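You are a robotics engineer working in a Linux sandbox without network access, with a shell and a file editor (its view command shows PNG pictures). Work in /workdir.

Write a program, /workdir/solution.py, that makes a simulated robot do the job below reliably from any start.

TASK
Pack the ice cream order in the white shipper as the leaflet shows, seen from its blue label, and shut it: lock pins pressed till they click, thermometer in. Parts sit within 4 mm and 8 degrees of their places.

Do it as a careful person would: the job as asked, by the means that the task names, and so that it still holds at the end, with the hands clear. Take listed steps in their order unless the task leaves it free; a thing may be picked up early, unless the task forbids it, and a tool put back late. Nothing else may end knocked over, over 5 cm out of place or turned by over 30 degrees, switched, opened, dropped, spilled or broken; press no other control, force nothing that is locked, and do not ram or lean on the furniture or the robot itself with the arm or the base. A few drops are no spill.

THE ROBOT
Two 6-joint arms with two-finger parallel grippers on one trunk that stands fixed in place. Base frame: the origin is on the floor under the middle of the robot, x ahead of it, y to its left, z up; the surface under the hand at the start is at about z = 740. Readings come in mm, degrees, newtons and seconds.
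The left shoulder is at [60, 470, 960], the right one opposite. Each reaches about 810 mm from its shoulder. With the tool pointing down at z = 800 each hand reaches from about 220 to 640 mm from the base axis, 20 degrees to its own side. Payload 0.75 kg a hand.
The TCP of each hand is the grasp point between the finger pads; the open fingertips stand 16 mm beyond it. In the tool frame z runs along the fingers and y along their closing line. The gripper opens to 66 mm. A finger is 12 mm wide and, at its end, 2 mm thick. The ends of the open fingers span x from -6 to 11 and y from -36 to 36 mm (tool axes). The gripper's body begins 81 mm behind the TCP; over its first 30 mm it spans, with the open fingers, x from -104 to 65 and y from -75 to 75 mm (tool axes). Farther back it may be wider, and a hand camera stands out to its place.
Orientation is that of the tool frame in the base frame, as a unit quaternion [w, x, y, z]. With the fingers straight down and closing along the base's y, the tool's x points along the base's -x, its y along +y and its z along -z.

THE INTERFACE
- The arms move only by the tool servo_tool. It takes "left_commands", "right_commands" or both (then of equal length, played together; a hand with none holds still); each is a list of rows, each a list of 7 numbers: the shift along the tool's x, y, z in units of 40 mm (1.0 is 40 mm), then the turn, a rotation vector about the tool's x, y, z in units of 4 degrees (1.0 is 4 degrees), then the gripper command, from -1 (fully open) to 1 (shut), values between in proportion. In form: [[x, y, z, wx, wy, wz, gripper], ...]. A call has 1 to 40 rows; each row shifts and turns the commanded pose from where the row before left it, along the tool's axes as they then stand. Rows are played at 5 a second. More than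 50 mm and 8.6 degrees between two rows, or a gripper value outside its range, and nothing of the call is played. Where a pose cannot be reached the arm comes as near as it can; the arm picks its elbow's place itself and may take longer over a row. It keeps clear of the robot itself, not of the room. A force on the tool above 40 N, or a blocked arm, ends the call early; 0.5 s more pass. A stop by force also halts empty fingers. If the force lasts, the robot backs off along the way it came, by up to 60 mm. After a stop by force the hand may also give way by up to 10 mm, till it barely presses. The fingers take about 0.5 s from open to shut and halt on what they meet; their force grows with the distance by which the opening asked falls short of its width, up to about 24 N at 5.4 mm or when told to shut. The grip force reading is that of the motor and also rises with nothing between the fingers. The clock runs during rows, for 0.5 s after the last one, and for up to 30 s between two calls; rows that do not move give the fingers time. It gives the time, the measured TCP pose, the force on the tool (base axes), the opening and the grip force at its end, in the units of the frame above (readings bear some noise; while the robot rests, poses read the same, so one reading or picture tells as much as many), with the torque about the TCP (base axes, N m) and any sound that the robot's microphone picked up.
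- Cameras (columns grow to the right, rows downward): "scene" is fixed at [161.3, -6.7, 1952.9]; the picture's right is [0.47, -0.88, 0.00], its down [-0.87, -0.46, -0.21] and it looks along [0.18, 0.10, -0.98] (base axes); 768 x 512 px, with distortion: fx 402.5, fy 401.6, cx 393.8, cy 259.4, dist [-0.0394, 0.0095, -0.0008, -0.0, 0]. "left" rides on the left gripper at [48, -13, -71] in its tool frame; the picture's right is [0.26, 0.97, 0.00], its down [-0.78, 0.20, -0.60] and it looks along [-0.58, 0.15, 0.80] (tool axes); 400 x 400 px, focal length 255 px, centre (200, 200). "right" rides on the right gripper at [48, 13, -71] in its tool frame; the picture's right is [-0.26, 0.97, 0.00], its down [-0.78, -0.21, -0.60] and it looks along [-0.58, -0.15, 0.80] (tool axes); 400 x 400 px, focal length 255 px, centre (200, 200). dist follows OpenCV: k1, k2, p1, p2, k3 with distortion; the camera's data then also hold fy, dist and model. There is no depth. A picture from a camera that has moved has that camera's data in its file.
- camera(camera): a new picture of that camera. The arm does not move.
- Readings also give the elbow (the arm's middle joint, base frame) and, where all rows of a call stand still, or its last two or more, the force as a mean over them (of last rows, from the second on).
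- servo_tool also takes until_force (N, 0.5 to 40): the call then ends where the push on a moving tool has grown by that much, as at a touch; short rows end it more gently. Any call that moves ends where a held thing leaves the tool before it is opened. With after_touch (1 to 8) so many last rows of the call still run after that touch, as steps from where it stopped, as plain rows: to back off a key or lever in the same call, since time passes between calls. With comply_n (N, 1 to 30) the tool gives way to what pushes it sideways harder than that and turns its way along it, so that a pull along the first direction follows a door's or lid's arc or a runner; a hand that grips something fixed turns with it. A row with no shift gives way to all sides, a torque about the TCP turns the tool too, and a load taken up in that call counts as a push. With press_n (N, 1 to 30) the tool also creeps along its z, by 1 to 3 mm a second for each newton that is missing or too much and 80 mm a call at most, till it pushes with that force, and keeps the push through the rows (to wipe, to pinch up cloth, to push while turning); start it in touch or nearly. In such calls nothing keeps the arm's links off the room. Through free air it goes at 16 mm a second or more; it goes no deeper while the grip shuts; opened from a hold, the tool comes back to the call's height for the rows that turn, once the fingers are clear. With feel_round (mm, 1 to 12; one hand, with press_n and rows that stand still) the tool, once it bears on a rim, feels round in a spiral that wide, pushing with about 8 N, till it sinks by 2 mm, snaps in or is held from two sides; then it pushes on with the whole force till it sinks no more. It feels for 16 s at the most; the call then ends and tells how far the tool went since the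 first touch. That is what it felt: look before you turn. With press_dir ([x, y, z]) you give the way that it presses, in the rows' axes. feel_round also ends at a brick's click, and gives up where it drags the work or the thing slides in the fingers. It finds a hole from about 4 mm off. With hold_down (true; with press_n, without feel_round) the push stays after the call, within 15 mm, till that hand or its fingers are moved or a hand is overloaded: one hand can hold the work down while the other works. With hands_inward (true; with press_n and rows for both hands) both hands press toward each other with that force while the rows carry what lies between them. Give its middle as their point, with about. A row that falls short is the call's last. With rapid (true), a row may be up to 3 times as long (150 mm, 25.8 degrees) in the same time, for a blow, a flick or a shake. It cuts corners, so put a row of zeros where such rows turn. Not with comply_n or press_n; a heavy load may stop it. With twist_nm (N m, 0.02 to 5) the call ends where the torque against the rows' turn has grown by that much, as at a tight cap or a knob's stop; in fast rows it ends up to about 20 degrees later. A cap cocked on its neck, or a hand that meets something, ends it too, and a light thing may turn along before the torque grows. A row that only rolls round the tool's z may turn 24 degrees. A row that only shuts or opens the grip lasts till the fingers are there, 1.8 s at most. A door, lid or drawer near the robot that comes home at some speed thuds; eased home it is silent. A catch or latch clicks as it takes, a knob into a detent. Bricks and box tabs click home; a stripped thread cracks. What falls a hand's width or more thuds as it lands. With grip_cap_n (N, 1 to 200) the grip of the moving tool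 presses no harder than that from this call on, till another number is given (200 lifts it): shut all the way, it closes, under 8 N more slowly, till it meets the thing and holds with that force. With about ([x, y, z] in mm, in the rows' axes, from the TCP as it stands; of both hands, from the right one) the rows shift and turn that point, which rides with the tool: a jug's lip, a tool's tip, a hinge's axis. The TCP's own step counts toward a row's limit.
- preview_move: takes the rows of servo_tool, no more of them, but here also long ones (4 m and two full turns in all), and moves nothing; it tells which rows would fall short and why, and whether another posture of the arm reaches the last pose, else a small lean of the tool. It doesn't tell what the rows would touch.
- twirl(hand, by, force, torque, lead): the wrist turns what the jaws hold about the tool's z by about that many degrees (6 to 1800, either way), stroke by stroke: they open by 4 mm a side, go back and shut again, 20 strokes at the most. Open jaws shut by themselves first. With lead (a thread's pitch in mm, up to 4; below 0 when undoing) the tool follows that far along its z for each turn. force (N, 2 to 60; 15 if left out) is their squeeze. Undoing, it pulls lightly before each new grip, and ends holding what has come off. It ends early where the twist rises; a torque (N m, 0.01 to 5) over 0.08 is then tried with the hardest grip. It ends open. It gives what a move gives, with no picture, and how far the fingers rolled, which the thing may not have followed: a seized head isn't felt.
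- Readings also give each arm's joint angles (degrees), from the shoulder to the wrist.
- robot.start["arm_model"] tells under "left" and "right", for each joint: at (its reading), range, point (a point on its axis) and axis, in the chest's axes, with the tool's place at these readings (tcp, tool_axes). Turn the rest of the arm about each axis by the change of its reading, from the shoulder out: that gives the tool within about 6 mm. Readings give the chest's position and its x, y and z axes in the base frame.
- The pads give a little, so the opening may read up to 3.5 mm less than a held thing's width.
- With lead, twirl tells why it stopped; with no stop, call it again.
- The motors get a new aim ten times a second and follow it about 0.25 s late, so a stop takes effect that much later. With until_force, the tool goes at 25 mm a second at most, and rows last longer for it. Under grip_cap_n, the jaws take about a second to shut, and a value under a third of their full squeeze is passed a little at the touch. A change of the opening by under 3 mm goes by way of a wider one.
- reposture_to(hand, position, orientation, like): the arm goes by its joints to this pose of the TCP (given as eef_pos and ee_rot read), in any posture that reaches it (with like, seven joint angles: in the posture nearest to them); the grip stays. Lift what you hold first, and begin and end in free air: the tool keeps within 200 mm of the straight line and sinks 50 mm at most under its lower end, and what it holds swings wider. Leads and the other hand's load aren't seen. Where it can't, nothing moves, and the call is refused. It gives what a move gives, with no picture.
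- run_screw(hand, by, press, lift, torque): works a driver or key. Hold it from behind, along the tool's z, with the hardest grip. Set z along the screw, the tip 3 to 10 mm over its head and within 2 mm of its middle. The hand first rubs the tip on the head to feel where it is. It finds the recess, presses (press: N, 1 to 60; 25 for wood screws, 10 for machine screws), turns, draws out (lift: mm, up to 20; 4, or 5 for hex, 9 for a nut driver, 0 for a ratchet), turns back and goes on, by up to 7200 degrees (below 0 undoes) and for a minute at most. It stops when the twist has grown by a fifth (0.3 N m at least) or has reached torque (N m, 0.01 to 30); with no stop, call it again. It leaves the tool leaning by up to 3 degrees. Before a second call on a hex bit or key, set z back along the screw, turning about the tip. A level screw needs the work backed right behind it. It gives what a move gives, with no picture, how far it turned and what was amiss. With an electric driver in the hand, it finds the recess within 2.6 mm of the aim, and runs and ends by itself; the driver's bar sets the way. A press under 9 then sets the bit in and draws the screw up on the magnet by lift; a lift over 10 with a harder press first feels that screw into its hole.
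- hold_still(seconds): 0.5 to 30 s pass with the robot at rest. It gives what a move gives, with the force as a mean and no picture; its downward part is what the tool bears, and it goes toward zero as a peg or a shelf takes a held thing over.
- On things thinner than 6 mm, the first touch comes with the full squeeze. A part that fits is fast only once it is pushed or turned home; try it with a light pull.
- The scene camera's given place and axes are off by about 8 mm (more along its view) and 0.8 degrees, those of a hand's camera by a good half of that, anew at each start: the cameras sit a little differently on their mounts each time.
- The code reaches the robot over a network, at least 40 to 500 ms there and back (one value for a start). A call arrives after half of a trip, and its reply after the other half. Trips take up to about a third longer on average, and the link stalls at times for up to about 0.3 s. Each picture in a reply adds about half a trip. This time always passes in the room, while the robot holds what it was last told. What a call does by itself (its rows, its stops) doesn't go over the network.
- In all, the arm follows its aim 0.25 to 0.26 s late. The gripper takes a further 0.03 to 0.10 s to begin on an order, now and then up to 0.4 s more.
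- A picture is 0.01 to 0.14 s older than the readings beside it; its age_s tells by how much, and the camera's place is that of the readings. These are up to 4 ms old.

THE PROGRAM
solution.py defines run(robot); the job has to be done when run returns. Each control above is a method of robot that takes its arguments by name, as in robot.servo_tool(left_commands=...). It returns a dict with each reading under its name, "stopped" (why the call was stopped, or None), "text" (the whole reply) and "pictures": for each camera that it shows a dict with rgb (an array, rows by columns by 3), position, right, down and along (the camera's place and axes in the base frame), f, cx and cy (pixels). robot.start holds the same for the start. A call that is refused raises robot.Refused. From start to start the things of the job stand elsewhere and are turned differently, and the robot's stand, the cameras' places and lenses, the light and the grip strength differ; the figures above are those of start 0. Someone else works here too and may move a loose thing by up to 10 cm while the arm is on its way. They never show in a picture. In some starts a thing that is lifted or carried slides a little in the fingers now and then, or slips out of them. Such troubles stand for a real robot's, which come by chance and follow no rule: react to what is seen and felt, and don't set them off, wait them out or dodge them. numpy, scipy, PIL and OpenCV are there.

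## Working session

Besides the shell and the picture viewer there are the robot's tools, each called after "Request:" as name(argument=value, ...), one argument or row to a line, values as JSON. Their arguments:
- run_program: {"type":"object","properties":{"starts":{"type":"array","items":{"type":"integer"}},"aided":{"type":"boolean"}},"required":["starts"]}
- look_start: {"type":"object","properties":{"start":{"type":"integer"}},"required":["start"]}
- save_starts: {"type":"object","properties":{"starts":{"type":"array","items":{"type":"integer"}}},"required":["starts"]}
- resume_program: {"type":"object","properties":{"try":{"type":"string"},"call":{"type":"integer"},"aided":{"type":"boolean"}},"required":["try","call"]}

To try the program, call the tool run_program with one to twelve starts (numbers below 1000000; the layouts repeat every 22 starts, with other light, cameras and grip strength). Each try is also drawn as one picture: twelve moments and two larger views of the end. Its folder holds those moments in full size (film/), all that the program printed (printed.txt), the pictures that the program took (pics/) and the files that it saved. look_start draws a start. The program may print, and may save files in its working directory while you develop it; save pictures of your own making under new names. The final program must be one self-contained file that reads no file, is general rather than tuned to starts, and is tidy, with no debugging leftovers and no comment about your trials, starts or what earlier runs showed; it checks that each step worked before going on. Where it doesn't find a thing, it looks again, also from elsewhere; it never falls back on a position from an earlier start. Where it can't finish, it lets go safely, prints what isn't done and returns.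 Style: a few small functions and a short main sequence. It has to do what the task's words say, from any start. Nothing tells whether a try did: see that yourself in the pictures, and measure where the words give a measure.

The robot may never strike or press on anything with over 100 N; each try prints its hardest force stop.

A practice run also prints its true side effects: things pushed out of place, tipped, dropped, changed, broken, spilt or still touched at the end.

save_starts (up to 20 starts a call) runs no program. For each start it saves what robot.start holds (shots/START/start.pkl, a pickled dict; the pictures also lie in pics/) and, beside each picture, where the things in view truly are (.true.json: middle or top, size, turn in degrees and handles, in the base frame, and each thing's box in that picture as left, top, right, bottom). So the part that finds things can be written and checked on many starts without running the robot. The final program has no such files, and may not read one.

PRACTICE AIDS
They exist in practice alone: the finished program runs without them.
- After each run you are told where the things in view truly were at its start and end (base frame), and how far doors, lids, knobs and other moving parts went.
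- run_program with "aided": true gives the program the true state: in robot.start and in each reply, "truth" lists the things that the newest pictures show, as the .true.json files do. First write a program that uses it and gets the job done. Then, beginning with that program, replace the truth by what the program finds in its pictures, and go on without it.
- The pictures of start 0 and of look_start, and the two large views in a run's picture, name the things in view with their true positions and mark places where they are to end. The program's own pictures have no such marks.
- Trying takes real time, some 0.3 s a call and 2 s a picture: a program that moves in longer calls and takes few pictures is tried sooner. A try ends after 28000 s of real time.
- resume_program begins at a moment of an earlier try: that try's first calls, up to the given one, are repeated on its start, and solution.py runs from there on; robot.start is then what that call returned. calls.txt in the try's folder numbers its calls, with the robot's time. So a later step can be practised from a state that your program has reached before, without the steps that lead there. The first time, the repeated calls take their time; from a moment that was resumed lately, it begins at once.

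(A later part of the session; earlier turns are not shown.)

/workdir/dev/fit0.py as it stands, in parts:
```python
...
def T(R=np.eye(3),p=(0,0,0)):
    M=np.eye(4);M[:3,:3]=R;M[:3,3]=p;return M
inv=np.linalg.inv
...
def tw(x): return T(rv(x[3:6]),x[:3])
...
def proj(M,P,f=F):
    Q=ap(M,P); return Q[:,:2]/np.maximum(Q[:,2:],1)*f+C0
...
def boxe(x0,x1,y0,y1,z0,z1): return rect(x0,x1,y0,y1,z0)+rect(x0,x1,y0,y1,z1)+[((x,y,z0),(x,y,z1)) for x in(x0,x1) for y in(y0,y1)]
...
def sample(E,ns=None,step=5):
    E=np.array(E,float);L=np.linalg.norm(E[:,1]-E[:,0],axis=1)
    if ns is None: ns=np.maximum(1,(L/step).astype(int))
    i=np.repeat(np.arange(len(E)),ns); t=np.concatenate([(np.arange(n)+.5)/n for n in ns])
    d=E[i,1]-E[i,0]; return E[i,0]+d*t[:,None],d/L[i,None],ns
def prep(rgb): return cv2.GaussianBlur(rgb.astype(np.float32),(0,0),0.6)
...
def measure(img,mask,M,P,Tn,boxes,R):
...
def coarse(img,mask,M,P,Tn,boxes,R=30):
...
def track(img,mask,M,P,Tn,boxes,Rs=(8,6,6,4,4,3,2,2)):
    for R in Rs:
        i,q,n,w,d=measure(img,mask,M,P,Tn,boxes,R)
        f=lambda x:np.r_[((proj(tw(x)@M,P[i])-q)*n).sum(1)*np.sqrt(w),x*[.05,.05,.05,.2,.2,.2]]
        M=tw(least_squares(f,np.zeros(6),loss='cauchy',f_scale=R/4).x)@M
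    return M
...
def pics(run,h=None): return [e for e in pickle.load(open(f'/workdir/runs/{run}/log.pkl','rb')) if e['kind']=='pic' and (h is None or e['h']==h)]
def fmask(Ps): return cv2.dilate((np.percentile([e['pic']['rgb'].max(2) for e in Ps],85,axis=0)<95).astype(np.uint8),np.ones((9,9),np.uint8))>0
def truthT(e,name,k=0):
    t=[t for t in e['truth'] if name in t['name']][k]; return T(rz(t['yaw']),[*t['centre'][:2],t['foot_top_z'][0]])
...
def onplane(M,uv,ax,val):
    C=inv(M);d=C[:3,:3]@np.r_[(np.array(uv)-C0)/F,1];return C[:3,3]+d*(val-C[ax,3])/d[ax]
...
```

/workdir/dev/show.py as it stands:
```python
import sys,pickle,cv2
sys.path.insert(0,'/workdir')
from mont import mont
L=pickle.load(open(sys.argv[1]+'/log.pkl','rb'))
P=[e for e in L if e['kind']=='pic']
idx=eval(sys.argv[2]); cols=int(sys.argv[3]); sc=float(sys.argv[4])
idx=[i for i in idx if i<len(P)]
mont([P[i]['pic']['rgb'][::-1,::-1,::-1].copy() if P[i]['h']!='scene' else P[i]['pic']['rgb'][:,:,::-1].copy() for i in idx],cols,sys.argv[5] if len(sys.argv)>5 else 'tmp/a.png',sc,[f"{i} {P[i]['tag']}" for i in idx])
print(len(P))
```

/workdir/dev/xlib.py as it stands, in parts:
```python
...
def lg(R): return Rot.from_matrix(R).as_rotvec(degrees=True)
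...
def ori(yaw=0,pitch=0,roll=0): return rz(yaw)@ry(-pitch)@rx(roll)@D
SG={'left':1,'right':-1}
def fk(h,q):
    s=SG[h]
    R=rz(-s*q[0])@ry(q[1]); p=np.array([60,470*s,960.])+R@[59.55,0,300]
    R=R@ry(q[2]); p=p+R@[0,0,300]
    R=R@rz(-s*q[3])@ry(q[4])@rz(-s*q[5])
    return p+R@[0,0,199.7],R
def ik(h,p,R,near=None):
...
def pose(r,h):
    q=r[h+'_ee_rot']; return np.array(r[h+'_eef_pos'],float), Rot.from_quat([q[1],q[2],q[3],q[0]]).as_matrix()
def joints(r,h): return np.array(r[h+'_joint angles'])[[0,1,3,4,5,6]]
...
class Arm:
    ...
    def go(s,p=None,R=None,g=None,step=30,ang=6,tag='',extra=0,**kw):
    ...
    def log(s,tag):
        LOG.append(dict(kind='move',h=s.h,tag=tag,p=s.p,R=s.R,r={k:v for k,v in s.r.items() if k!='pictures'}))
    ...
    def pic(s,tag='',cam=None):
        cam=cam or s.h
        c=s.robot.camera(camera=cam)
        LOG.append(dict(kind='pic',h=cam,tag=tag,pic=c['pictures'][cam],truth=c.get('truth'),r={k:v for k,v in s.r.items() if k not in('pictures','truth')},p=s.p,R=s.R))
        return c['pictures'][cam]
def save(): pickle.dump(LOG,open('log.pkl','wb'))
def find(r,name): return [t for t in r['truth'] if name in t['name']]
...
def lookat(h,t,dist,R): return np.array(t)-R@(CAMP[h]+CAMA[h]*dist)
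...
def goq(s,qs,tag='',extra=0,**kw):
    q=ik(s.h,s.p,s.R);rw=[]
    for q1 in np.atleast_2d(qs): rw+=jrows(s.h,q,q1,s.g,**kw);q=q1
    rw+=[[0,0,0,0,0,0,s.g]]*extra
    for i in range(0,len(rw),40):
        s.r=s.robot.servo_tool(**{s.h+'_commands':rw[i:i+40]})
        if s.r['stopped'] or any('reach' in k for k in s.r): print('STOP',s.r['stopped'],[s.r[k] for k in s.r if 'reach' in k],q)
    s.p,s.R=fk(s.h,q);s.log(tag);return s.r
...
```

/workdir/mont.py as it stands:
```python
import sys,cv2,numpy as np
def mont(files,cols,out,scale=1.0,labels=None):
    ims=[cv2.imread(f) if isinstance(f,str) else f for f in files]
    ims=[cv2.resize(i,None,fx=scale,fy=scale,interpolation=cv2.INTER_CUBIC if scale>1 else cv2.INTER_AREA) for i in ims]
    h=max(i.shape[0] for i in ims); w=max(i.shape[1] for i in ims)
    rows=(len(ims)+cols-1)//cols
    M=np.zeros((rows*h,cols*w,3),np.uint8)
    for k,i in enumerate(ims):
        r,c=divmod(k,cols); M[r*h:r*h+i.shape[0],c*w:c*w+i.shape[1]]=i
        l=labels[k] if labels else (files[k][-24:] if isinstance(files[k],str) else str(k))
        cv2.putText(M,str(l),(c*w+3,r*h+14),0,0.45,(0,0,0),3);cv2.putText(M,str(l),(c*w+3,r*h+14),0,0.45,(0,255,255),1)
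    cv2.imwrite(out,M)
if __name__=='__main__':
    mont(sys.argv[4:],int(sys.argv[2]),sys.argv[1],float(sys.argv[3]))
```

```bash
cd /workdir
cat > dev/e5.py <<'E'
def run(robot):
    L=Arm(robot,'left');Rr=Arm(robot,'right');L.log('start')
    park={A:ik(A.h,np.array([20,250*SG[A.h],1020.]),ori(-100*SG[A.h])) for A in(L,Rr)}
    for A in(L,Rr): A.goq(park[A])
    L.pic('scene','scene')
    rng=np.random.default_rng(1)
    def views(A,c,N,tag,d,zmin,spread=20,pit=(-30,35)):
        n=0;s=SG[A.h]
        for it in range(20000):
            R=ori(s*rng.uniform(-170,100),rng.uniform(*pit),rng.uniform(-25,25));p=lookat(A.h,c+rng.uniform(-1,1,3)*spread,rng.uniform(*d),R)
            q=ik(A.h,p,R)
            if q is None or p[2]<zmin or p[0]<200 or q[2]<25 or q[2]>150 or q[1]>62 or not 20<q[4]<120 or abs(q[5])>165 or abs(q[3])>80 or p[0]>640: continue
            if min((p+R@[x,y,-81])[2] for x in(-104,65) for y in(-75,75))<zmin+10: continue
            A.goq(q,tag,extra=1);A.pic(tag);n+=1
            if n==N: break
    C=lambda n,k=0:np.array(find(robot.start,n)[k]['centre'])
    views(L,C('insul'),8,'ship',(230,450),900)
    views(L,C('lid'),10,'lid',(170,380),875,np.array([100,100,0]))
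    L.goq(ik('left',C('lid')+[-120,0,100],ori(0,-10)))
    for g in(-.5,0,.5,.9,-1):
        L.go(g=g,extra=3);L.pic('grip')
    views(L,C('long')+[-20,0,0],12,'div',(170,330),865,np.array([10,130,0]))
    views(L,C('therm'),8,'therm',(170,240),860,5)
    L.goq(park[L])
    views(Rr,C('brick',1)+[-40,-25,0],12,'brick',(190,400),875,50)
    views(Rr,C('brick',1)+[-170,-25,0],6,'cup',(170,250),860,40)
    Rr.goq(ik('right',np.array([200,-520,900.]),ori(0,-10)))
    for g in(-.5,0,.5,.9,-1):
        Rr.go(g=g,extra=3);Rr.pic('grip')
    save()
E
cat dev/xlib.py dev/e5.py > solution.py; python3 -c "
import cv2,numpy as np
from mont import mont
o=[]
for h in ['left','right']:
    A=np.array([cv2.imread(f'shots/{i}/pics/000_{h}.png') for i in range(40)]).astype(float)
    o.append(np.clip(A.mean(0)*1.6,0,255).astype(np.uint8))
mont(o,2,'tmp/a.png')"
```

```text
(no output)
```

Request:
run_program(
  starts=[15,17,8],
  aided=true,
)

```text
start 15: the program ran to its end; ended at 231 s after 138 calls; force stops 0; side effects: none; picture: runs/008_start15/film.png
truly, at the start (base frame, mm): insulated shipper middle [697.0, 211.0, 788.0], turned 2.0 degrees; shipper lid middle [529.0, 620.0, 768.0], turned -3.0 degrees; slim ice brick middle [599.0, -40.0, 789.0], turned 0.0 degrees; slim ice brick middle [599.0, -90.0, 789.0], turned 0.0 degrees; slim ice brick middle [599.0, -140.0, 789.0], turned 0.0 degrees; slim ice brick middle [599.0, -190.0, 789.0], turned 0.0 degrees; strawberry ice cream cup middle [391.0, -115.0, 774.0], turned -90.0 degrees; strawberry ice cream cup middle [424.0, -308.0, 766.0], turned 120.0 degrees; chocolate ice cream cup middle [588.0, -269.0, 766.0], turned 139.0 degrees; chocolate ice cream cup middle [469.0, -40.0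, 774.0], turned -90.0 degrees; pistachio ice cream cup middle [391.0, -40.0, 774.0], turned -40.0 degrees; pistachio ice cream cup middle [469.0, -115.0, 774.0], turned -65.0 degrees; long card divider middle [406.0, 240.0, 768.0], turned -90.0 degrees; short card divider middle [364.0, 318.0, 768.0], turned -90.0 degrees; short card divider middle [364.0, 162.0, 768.0], turned -90.0 degrees; dial thermometer middle [410.0, 412.0, 759.0], turned -168.0 degrees
truly, at the end (base frame, mm): insulated shipper middle [697.0, 211.0, 788.0], turned 2.0 degrees; shipper lid middle [529.0, 620.0, 768.0], turned -3.0 degrees; slim ice brick middle [599.0, -40.0, 789.0], turned 0.0 degrees; slim ice brick middle [599.0, -90.0, 789.0], turned 0.0 degrees; slim ice brick middle [599.0, -140.0, 789.0], turned 0.0 degrees; slim ice brick middle [599.0, -190.0, 789.0], turned 0.0 degrees; strawberry ice cream cup middle [391.0, -115.0, 774.0], turned -90.0 degrees; strawberry ice cream cup middle [424.0, -308.0, 766.0], turned 120.0 degrees; chocolate ice cream cup middle [588.0, -269.0, 766.0], turned 139.0 degrees; chocolate ice cream cup middle [469.0, -40.0, 774.0], turned -90.0 degrees; pistachio ice cream cup middle [391.0, -40.0, 774.0], turned -40.0 degrees; pistachio ice cream cup middle [469.0, -115.0, 774.0], turned -65.0 degrees; long card divider middle [406.0, 240.0, 768.0], turned -90.0 degrees; short card divider middle [364.0, 318.0, 768.0], turned -90.0 degrees; short card divider middle [364.0, 162.0, 768.0], turned -90.0 degrees; dial thermometer middle [410.0, 412.0, 759.0], turned -168.0 degrees

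start 17: the program ran to its end; ended at 262 s after 139 calls; force stops 0; side effects: none; picture: runs/008_start17/film.png
truly, at the start (base frame, mm): insulated shipper middle [531.0, 264.0, 788.0], turned -87.0 degrees; shipper lid middle [474.0, 662.0, 768.0], turned -90.0 degrees; slim ice brick middle [549.0, 10.0, 789.0], turned 0.0 degrees; slim ice brick middle [549.0, -40.0, 789.0], turned 0.0 degrees; slim ice brick middle [549.0, -90.0, 789.0], turned 0.0 degrees; slim ice brick middle [549.0, -140.0, 789.0], turned 0.0 degrees; strawberry ice cream cup middle [341.0, -65.0, 774.0], turned -90.0 degrees; strawberry ice cream cup middle [419.0, -140.0, 774.0], turned -115.0 degrees; chocolate ice cream cup middle [320.0, -263.0, 766.0], turned -136.0 degrees; chocolate ice cream cup middle [419.0, 10.0, 774.0], turned -90.0 degrees; pistachio ice cream cup middle [341.0, 10.0, 774.0], turned -40.0 degrees; pistachio ice cream cup middle [548.0, -277.0, 766.0], turned 72.0 degrees; long card divider middle [356.0, 290.0, 768.0], turned -90.0 degrees; short card divider middle [314.0, 368.0, 768.0], turned -90.0 degrees; short card divider middle [314.0, 212.0, 768.0], turned -90.0 degrees; dial thermometer middle [299.0, 508.0, 769.0], turned -172.0 degrees
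truly, at the end (base frame, mm): insulated shipper middle [531.0, 264.0, 788.0], turned -87.0 degrees; shipper lid middle [474.0, 662.0, 768.0], turned -90.0 degrees; slim ice brick middle [549.0, 10.0, 789.0], turned 0.0 degrees; slim ice brick middle [549.0, -40.0, 789.0], turned 0.0 degrees; slim ice brick middle [549.0, -90.0, 789.0], turned 0.0 degrees; slim ice brick middle [549.0, -140.0, 789.0], turned 0.0 degrees; strawberry ice cream cup middle [341.0, -65.0, 774.0], turned -90.0 degrees; strawberry ice cream cup middle [419.0, -140.0, 774.0], turned -115.0 degrees; chocolate ice cream cup middle [320.0, -263.0, 766.0], turned -136.0 degrees; chocolate ice cream cup middle [419.0, 10.0, 774.0], turned -90.0 degrees; pistachio ice cream cup middle [341.0, 10.0, 774.0], turned -40.0 degrees; pistachio ice cream cup middle [548.0, -277.0, 766.0], turned 72.0 degrees; long card divider middle [356.0, 290.0, 768.0], turned -90.0 degrees; short card divider middle [314.0, 368.0, 768.0], turned -90.0 degrees; short card divider middle [314.0, 212.0, 768.0], turned -90.0 degrees; dial thermometer middle [299.0, 508.0, 769.0], turned -172.0 degrees

start 8: the program ran to its end; ended at 249 s after 138 calls; force stops 0; side effects: none; picture: runs/008_start8/film.png
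truly, at the start (base frame, mm): insulated shipper middle [597.0, 223.0, 788.0], turned -86.0 degrees; shipper lid middle [530.0, 592.0, 768.0], turned -10.0 degrees; slim ice brick middle [599.0, -40.0, 789.0], turned 0.0 degrees; slim ice brick middle [599.0, -90.0, 789.0], turned 0.0 degrees; slim ice brick middle [599.0, -140.0, 789.0], turned 0.0 degrees; slim ice brick middle [599.0, -190.0, 789.0], turned 0.0 degrees; strawberry ice cream cup middle [319.0, -172.0, 766.0], turned -135.0 degrees; strawberry ice cream cup middle [428.0, -280.0, 766.0], turned -123.0 degrees; chocolate ice cream cup middle [718.0, -259.0, 766.0], turned 113.0 degrees; chocolate ice cream cup middle [469.0, -40.0, 774.0], turned -90.0 degrees; pistachio ice cream cup middle [391.0, -40.0, 774.0], turned -40.0 degrees; pistachio ice cream cup middle [424.0, -140.0, 774.0], turned 99.0 degrees; long card divider middle [406.0, 240.0, 768.0], turned -90.0 degrees; short card divider middle [364.0, 318.0, 768.0], turned -90.0 degrees; short card divider middle [364.0, 162.0, 768.0], turned -90.0 degrees; dial thermometer middle [409.0, 372.0, 778.0], turned -90.0 degrees
truly, at the end (base frame, mm): insulated shipper middle [597.0, 223.0, 788.0], turned -86.0 degrees; shipper lid middle [530.0, 592.0, 768.0], turned -10.0 degrees; slim ice brick middle [599.0, -40.0, 789.0], turned 0.0 degrees; slim ice brick middle [599.0, -90.0, 789.0], turned 0.0 degrees; slim ice brick middle [599.0, -140.0, 789.0], turned 0.0 degrees; slim ice brick middle [599.0, -190.0, 789.0], turned 0.0 degrees; strawberry ice cream cup middle [319.0, -172.0, 766.0], turned -135.0 degrees; strawberry ice cream cup middle [428.0, -280.0, 766.0], turned -123.0 degrees; chocolate ice cream cup middle [718.0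, -259.0, 766.0], turned 113.0 degrees; chocolate ice cream cup middle [469.0, -40.0, 774.0], turned -90.0 degrees; pistachio ice cream cup middle [391.0, -40.0, 774.0], turned -40.0 degrees; pistachio ice cream cup middle [424.0, -140.0, 774.0], turned 99.0 degrees; long card divider middle [406.0, 240.0, 768.0], turned -90.0 degrees; short card divider middle [364.0, 318.0, 768.0], turned -90.0 degrees; short card divider middle [364.0, 162.0, 768.0], turned -90.0 degrees; dial thermometer middle [409.0, 372.0, 778.0], turned -90.0 degrees
```

View /workdir/tmp/a.png

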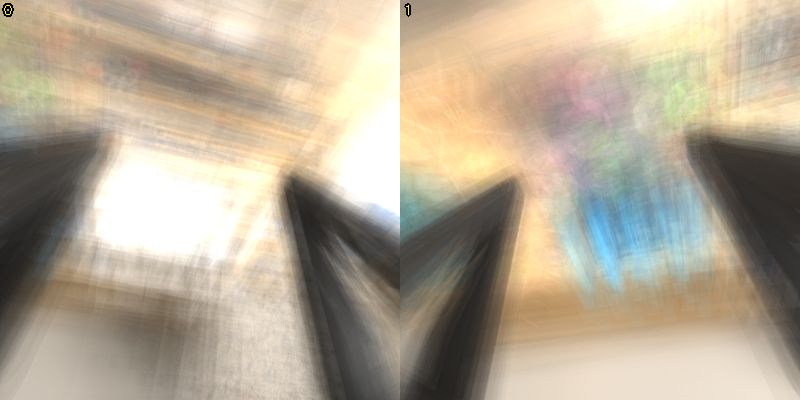

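```bash
cd /workdir; ls -l --time-style=full-iso runs/008_start*/{solution.py,log.pkl} | awk '{print $7,$9}'; python3 -c "
exec(open('dev/fit0.py').read())
ims=[];lab=[]
for run in ['008_start15','008_start17','008_start8']:
    P=pics(run)
    for k,e in enumerate(P):
        if e['tag']=='therm' and len(ims)%6<6 and k%8<6: ims.append(e['pic']['rgb'][::-1,::-1,::-1][125:275,125:275].copy());lab.append(run[-2:]+' '+str(k))
mont(ims,6,'tmp/a.png',1.8,lab)
P=pics('008_start8');print([(k,e['tag']) for k,e in enumerate(P) if k==0 or P[k-1]['tag']!=e['tag']])
mont([(255*(e['pic']['rgb'][:,:,::-1]/255.)**.6).astype(np.uint8) for e in P if e['tag']=='grip'][:8],4,'tmp/b.png')
"
```

```text
15:12:50.210642691 runs/008_start15/log.pkl
15:10:08.200957021 runs/008_start15/solution.py
15:13:09.970641804 runs/008_start17/log.pkl
15:10:10.432732084 runs/008_start17/solution.py
15:13:02.538642138 runs/008_start8/log.pkl
15:10:08.783782818 runs/008_start8/solution.py
[(0, 'scene'), (1, 'ship'), (9, 'lid'), (19, 'grip'), (24, 'div'), (36, 'therm'), (44, 'brick'), (56, 'cup'), (62, 'grip')]
```

View /workdir/tmp/a.png

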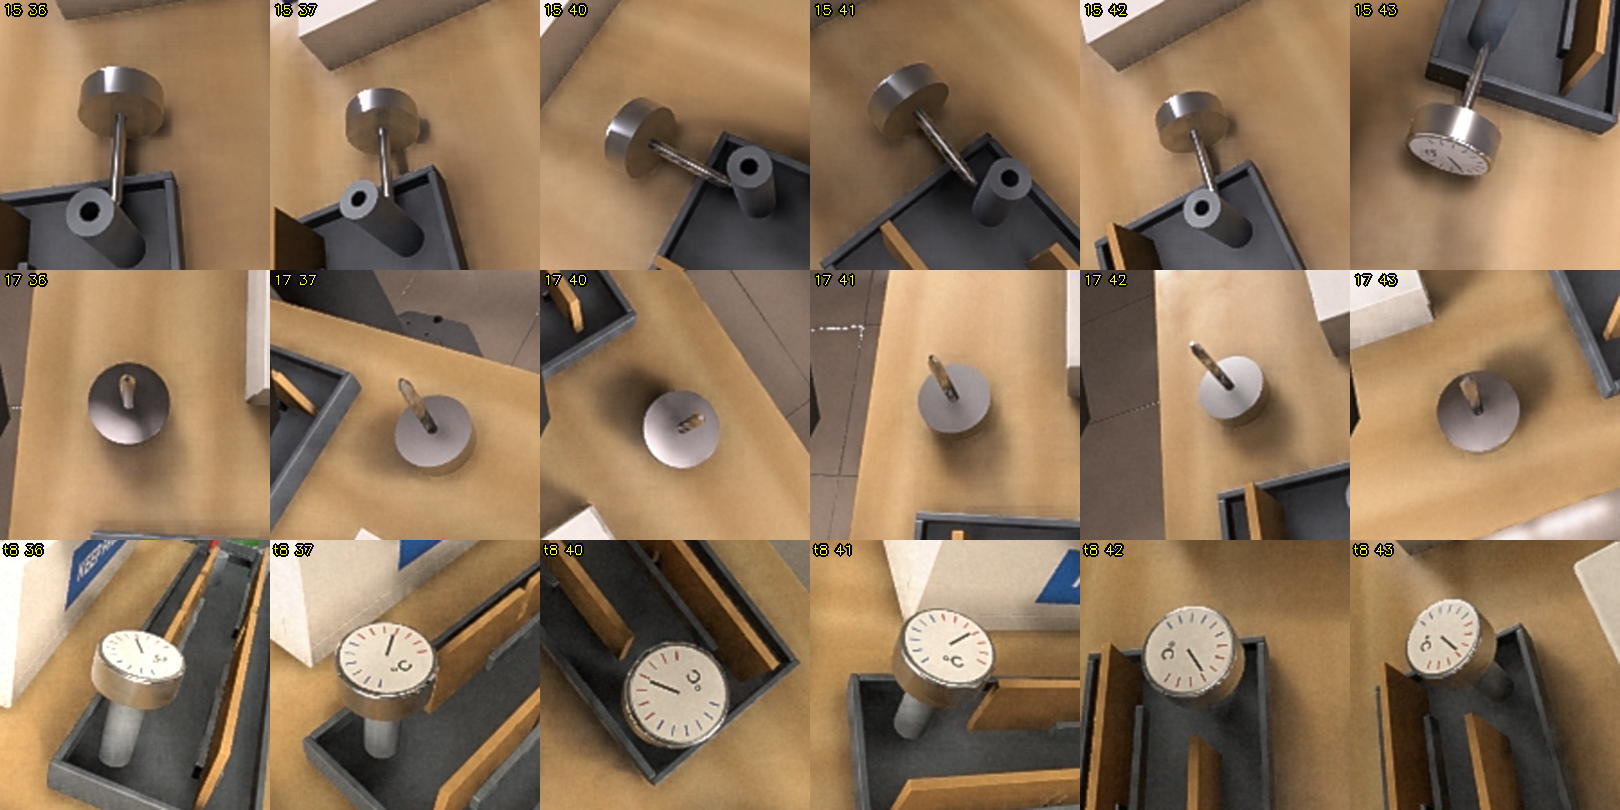

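View /workdir/tmp/b.png

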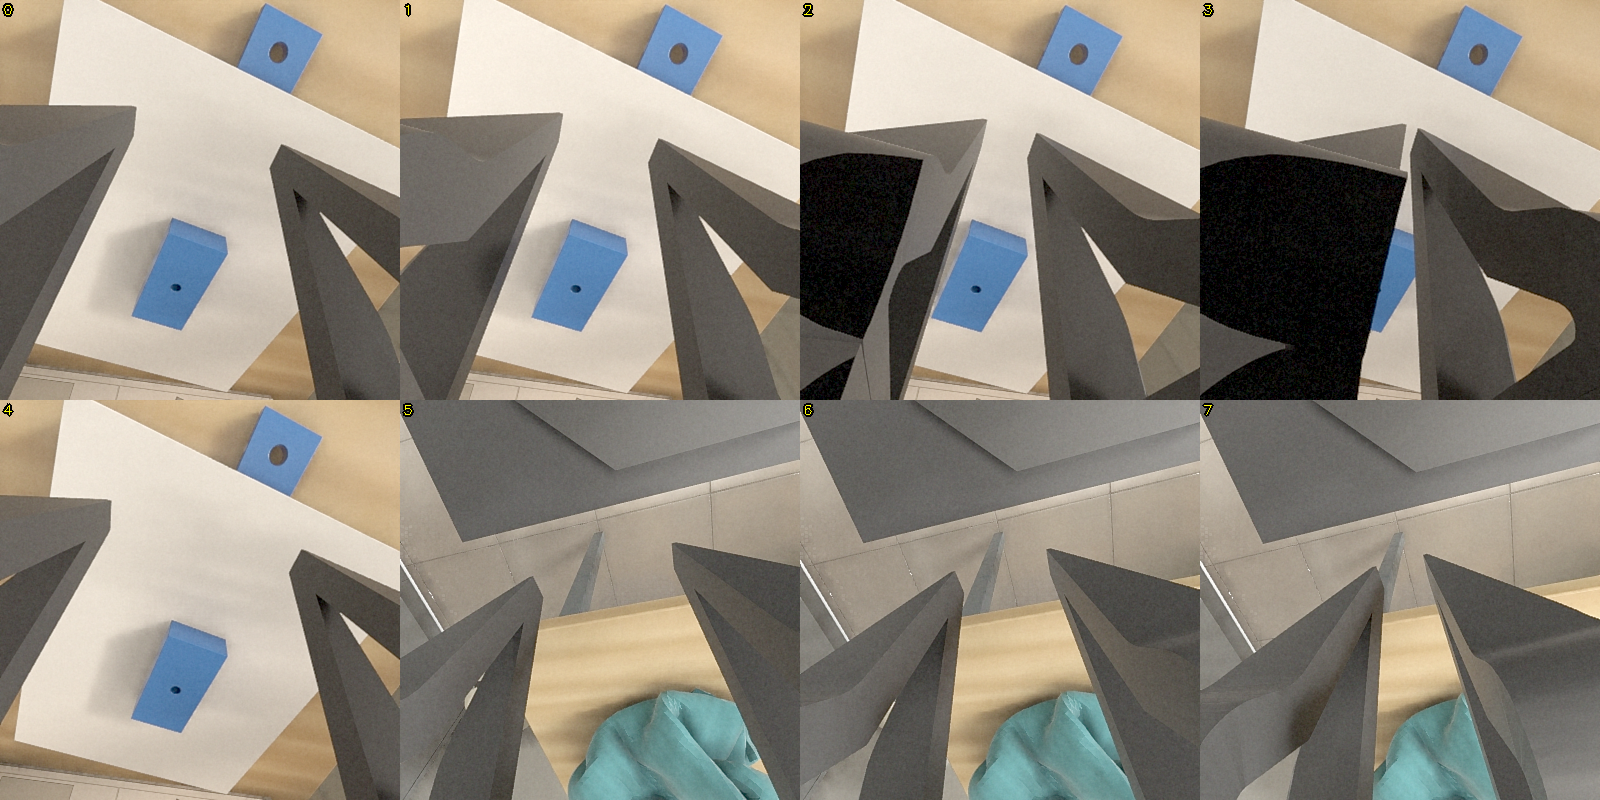

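```bash
cd /workdir; cat > dev/f6.py <<'E'
exec(open('/workdir/dev/fit0.py').read());exec(open('/workdir/dev/models0.py').read())
def mountT(h):
    s=SG[h];R=np.array([[.257*s,-.7754,-.5768],[.9664,.206*s,.1535*s],[0,-.597,.8023]]);u,_,v=np.linalg.svd(R);return T(u@v,[48,-13*s,-71])
def bricks():
    E=[];B=[]
    for k in range(4): E+=boxe(-75,75,-9-50*k,9-50*k,0,82);B.append((-75,75,-9-50*k,9-50*k,0,82))
    return E,B
def getq(e):
    h=e['h'];q=joints(e['r'],h);p,R=pose(e['r'],h)
    f=lambda x:np.r_[(x-q)/.05,(fk(h,x)[0]-p)/.1,lg(fk(h,x)[1]@R.T)/.07]
    return least_squares(f,q).x
out={}
for run in sys.argv[1:]:
  Ps=pics(run)
  for h,model,name in(('left',shipper,'insul'),('right',bricks,'brick')):
    idx=[k for k,e in enumerate(Ps) if e['h']==h];mask=fmask([Ps[k] for k in idx if Ps[k]['tag']!='grip'])
    E,B=model();P,Tn,ns=sample(E);W=truthT(Ps[0],name);V=[]
    cam=lambda x,q:T(*fk(h,q+x[:6])[::-1])@mountT(h)@tw(x[6:12])
    obj=lambda x:W@tw([x[12],x[13],0,0,0,x[14]])
    sd=np.array([2,.5,.5,3,2,3,4,4,6,.4,.4,.4,.3,.3,.3])
    for k in idx: V.append(dict(k=k,q=getq(Ps[k]),img=prep(Ps[k]['pic']['rgb']),tag=Ps[k]['tag']))
    x=np.zeros(15);G=[]
    for v in V:
        if v['tag'] not in('ship','brick'): continue
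        best=(0,None)
        for R in (25,8):
            M=track(v['img'],mask,coarse(v['img'],mask,inv(cam(x,v['q']))@W,P,Tn,B,R),P,Tn,B,(6,5,4,3,3,2,2,1.5));i,q,n,w,d=measure(v['img'],mask,M,P,Tn,B,2)
            best=max(best,(np.mean((abs(d)<.7)&(w>.15)),M),key=lambda a:a[0])
        if best[0]>.62:
            G.append((v,best[1],i));x=least_squares(lambda x:np.concatenate([x/sd]+[(proj(inv(cam(x,v['q']))@obj(x),P[i[::20]])-proj(M,P[i[::20]])).ravel() for v,M,i in G]),x,loss='cauchy').x
    for R in(4,3,2,2,1.5):
        ms=[(v,measure(v['img'],mask,inv(cam(x,v['q']))@obj(x),P,Tn,B,R)) for v in V if v['tag']!='grip']
        ms=[m for m in ms if len(m[1][0])>30]
        s=least_squares(lambda x:np.concatenate([x/sd]+[((proj(inv(cam(x,v['q']))@obj(x),P[i])-q)*n).sum(1)*np.sqrt(w) for v,(i,q,n,w,d) in ms]+[x[12:]/sd[12:]*.3]*100),x,loss='cauchy',f_scale=R/4);x=s.x
    print(run,h,len(G),x,np.median(abs(s.fun)))
    for v in V: out[v['k']]=dict(C=cam(x,v['q']),mask=mask,mount=mountT(h)@tw(x[6:12]))
  pickle.dump(out,open(f'tmp/cal{run}.pkl','wb'));out={}
E
export OMP_NUM_THREADS=1; (python3 dev/f6.py 008_start15 008_start17 & python3 dev/f6.py 008_start8 004_start9; wait)
cat > dev/ortho.py <<'E'
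exec(open('/workdir/dev/fit0.py').read())
def ortho(rgb,M,o,u,v,nu,nv,s=3,grid=10):
    a,b=np.meshgrid(np.arange(nu[0]*s,nu[1]*s)/s,np.arange(nv[1]*s,nv[0]*s,-1)/s)
    P=np.array(o)+a[...,None]*np.array(u)+b[...,None]*np.array(v);g=proj(M,P.reshape(-1,3)).reshape(*a.shape,2).astype(np.float32)
    im=cv2.remap(rgb[:,:,::-1].copy(),g[...,0],g[...,1],cv2.INTER_CUBIC)
    for x in range(int(np.ceil(nu[0]/grid))*grid,nu[1],grid):
        for y in range(int(np.ceil(nv[0]/grid))*grid,nv[1],grid): cv2.circle(im,(int((x-nu[0])*s),int((nv[1]-y)*s)),1+(x%50==0 and y%50==0)+(x==0 and y==0),(0,0,255),-1)
    return im
E
python3 -c "
exec(open('dev/ortho.py').read())
run='008_start8';Ps=pics(run);cal=pickle.load(open(f'tmp/cal{run}.pkl','rb'))
for k,w in zip(range(19,24),(50,33,17,4,66)):
  M=inv(cal[k]['mount']);pts={19:[(135,107),(134,135),(0,388),(282,145),(270,169),(318,399)],20:[(162,114),(159,144),(51,399),(259,139),(249,164),(298,399)],23:[(110,101),(110,129),(0,328),(302,150),(290,173),(336,399)]}.get(k)
  if pts: print(w,[onplane(M,p,1,w/2*(1 if i>2 else -1)) for i,p in enumerate(pts)])
"; python3 dev/show.py runs/008_start17 "[9,10,11,12,24,25,26,27,44,45,56,57]" 4 1
```

```text
008_start8 left 6 [-0.93 -0.13  0.03  2.25 -0.28 -3.42 -1.94  5.44  9.47 -0.3   0.03  0.55  0.06  1.13  0.  ] 0.3187658265694009
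008_start8 right 12 [ 0.87  0.23 -0.17 -2.49 -0.1   0.78 -0.61 -4.93  5.54 -0.16 -0.55 -0.01  0.   -0.01  0.11] 0.3112291044655621
004_start9 left 7 [ 0.61 -0.14  0.32 -1.68 -1.17 -1.36 -0.42  0.77 -1.27 -0.15  0.1   0.1   0.04  2.3   0.09] 0.3547272317789021
004_start9 right 5 [-0.83  0.34 -0.27  0.94  1.49 -2.47  3.52 -0.93  5.11  0.77  0.01 -0.01 -0.04 -0.02 -0.91] 0.32901331546740614
008_start15 left 8 [ 1.89  0.17 -0.29 -5.24 -0.15 -1.39 -1.26 -1.75 -1.44 -0.17 -0.41 -0.02  0.43 -0.06 -0.47] 0.3621458569371072
008_start15 right 11 [-0.78 -0.01 -0.09  1.79  1.   -1.09 -0.87  1.05 14.04 -0.45 -0.26 -0.07 -1.67 -0.06  0.03] 0.29179586082130193
008_start17 left 8 [ -0.97  -0.03  -0.07   2.5   -0.65   0.62  -0.15  -0.67 -11.42  -0.14   0.05   0.03   0.     2.84  -0.34] 0.3379870665852085
008_start17 right 12 [-1.62 -0.18 -0.14  3.33  1.56  0.68  6.51 -5.92  0.59  0.06  0.01  0.01 -0.12 -0.09 -0.28] 0.30753891941500333
50 [array([  9.28, -25.  ,  13.55]), array([ -1.87, -25.  ,  17.62]), array([  0.42, -25.  , -56.7 ]), array([ 8.64, 25.  , 14.24]), array([-1.26, 25.  , 14.47]), array([-14.82,  25.  , -50.68])]
33 [array([  9.66, -16.5 ,  12.29]), array([ -7.75, -16.5 ,  27.3 ]), array([ 15.94, -16.5 , -61.2 ]), array([ 8.72, 16.5 , 14.25]), array([-0.84, 16.5 , 13.7 ]), array([ -8.17,  16.5 , -52.92])]
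66 [array([  8.57, -33.  ,  15.33]), array([ -1.43, -33.  ,  16.99]), array([-10.07, -33.  , -46.11]), array([ 8.36, 33.  , 15.  ]), array([-1.09, 33.  , 14.65]), array([-19.85,  33.  , -48.88])]
67
```

View /workdir/tmp/a.png

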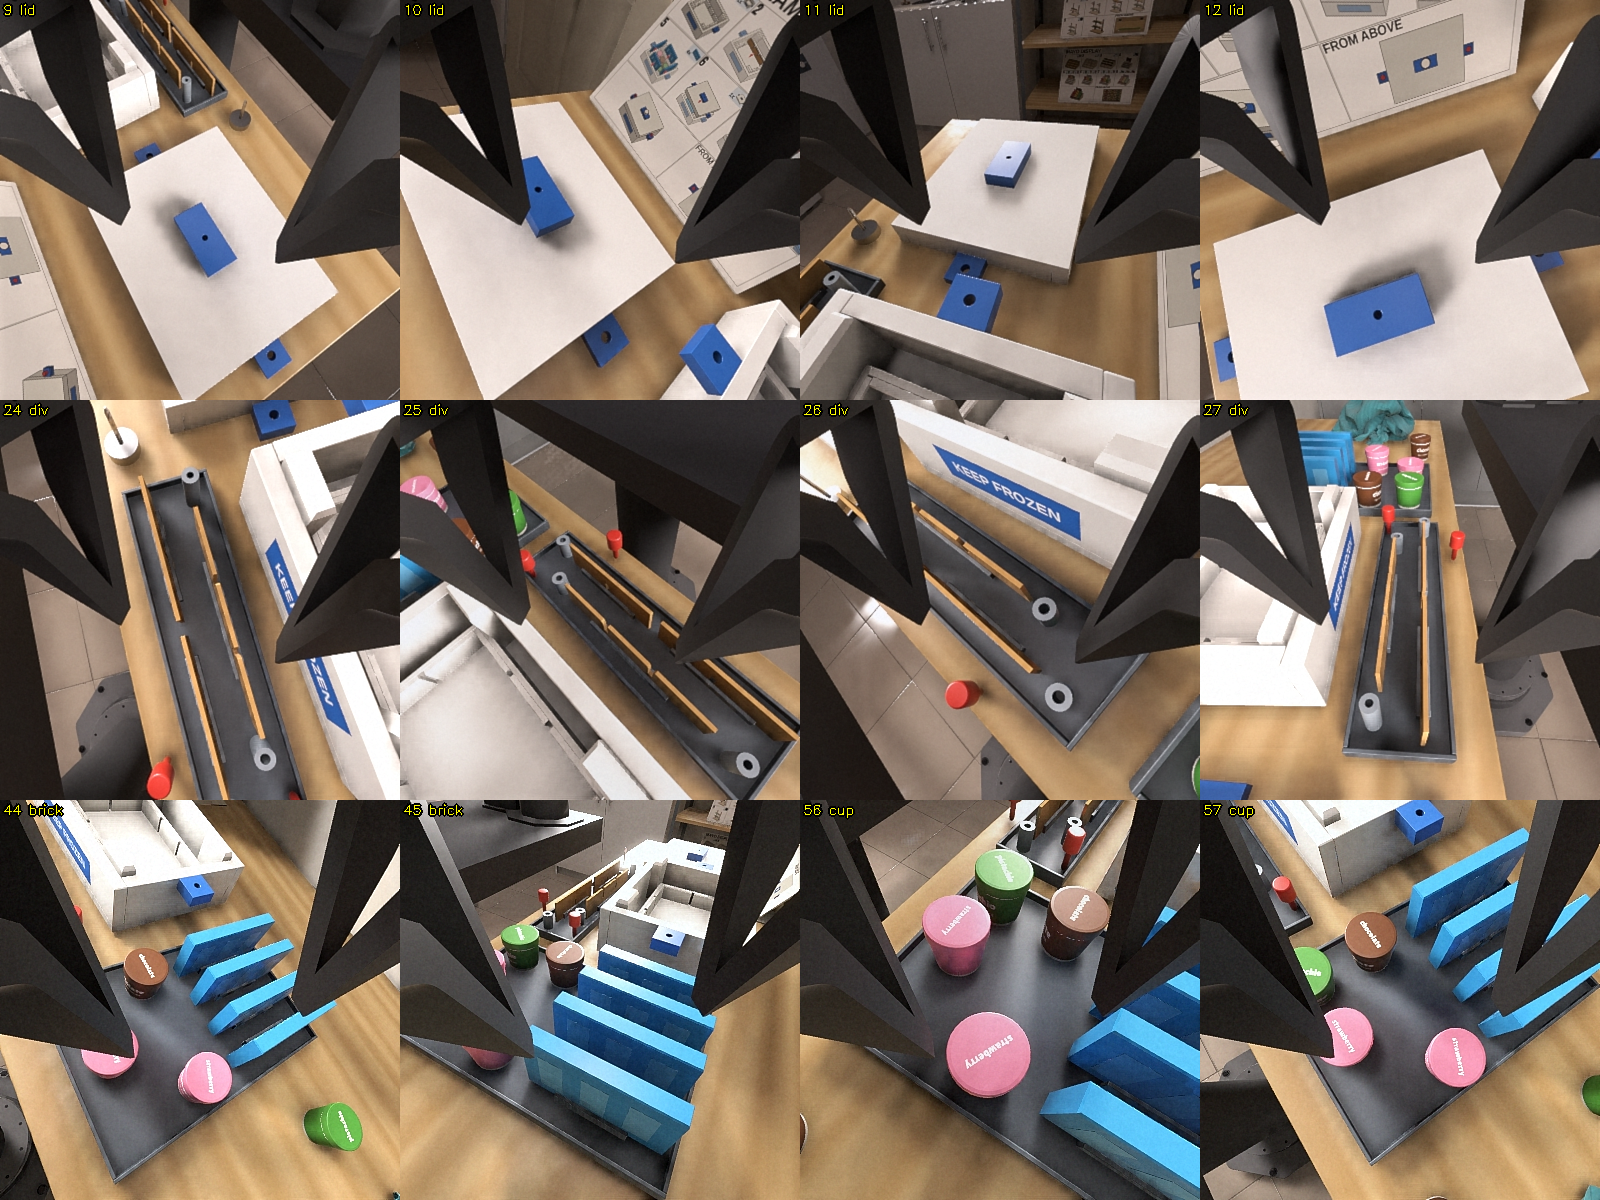

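```bash
cd /workdir; ls . dev runs tmp; wc -l dev/*.py
```

```text
.:
dev
mont.py
pics
runs
shots
solution.py
start0
tmp

dev:
e1.py
e2.py
e3.py
e4.py
e5.py
f1.py
f2.py
f3.py
f4.py
f5.py
f6.py
fit0.py
models0.py
ortho.py
show.py
xlib.py

runs:
003_start0
004_start9
005_start10
005_start7
006_start13
007_start13
008_start15
008_start17
008_start8

tmp:
Ms.pkl
V005_start10.pkl
V005_start7.pkl
a.png
b.png
cal004_start9.pkl
cal008_start15.pkl
cal008_start17.pkl
cal008_start8.pkl
m0.png
m1.png
m2.png
m3.png
   25 dev/e1.py
   22 dev/e2.py
   31 dev/e3.py
   14 dev/e4.py
   30 dev/e5.py
   15 dev/f1.py
    7 dev/f2.py
   13 dev/f3.py
   11 dev/f4.py
   29 dev/f5.py
   37 dev/f6.py
  109 dev/fit0.py
   16 dev/models0.py
    8 dev/ortho.py
    9 dev/show.py
   80 dev/xlib.py
  456 total
```

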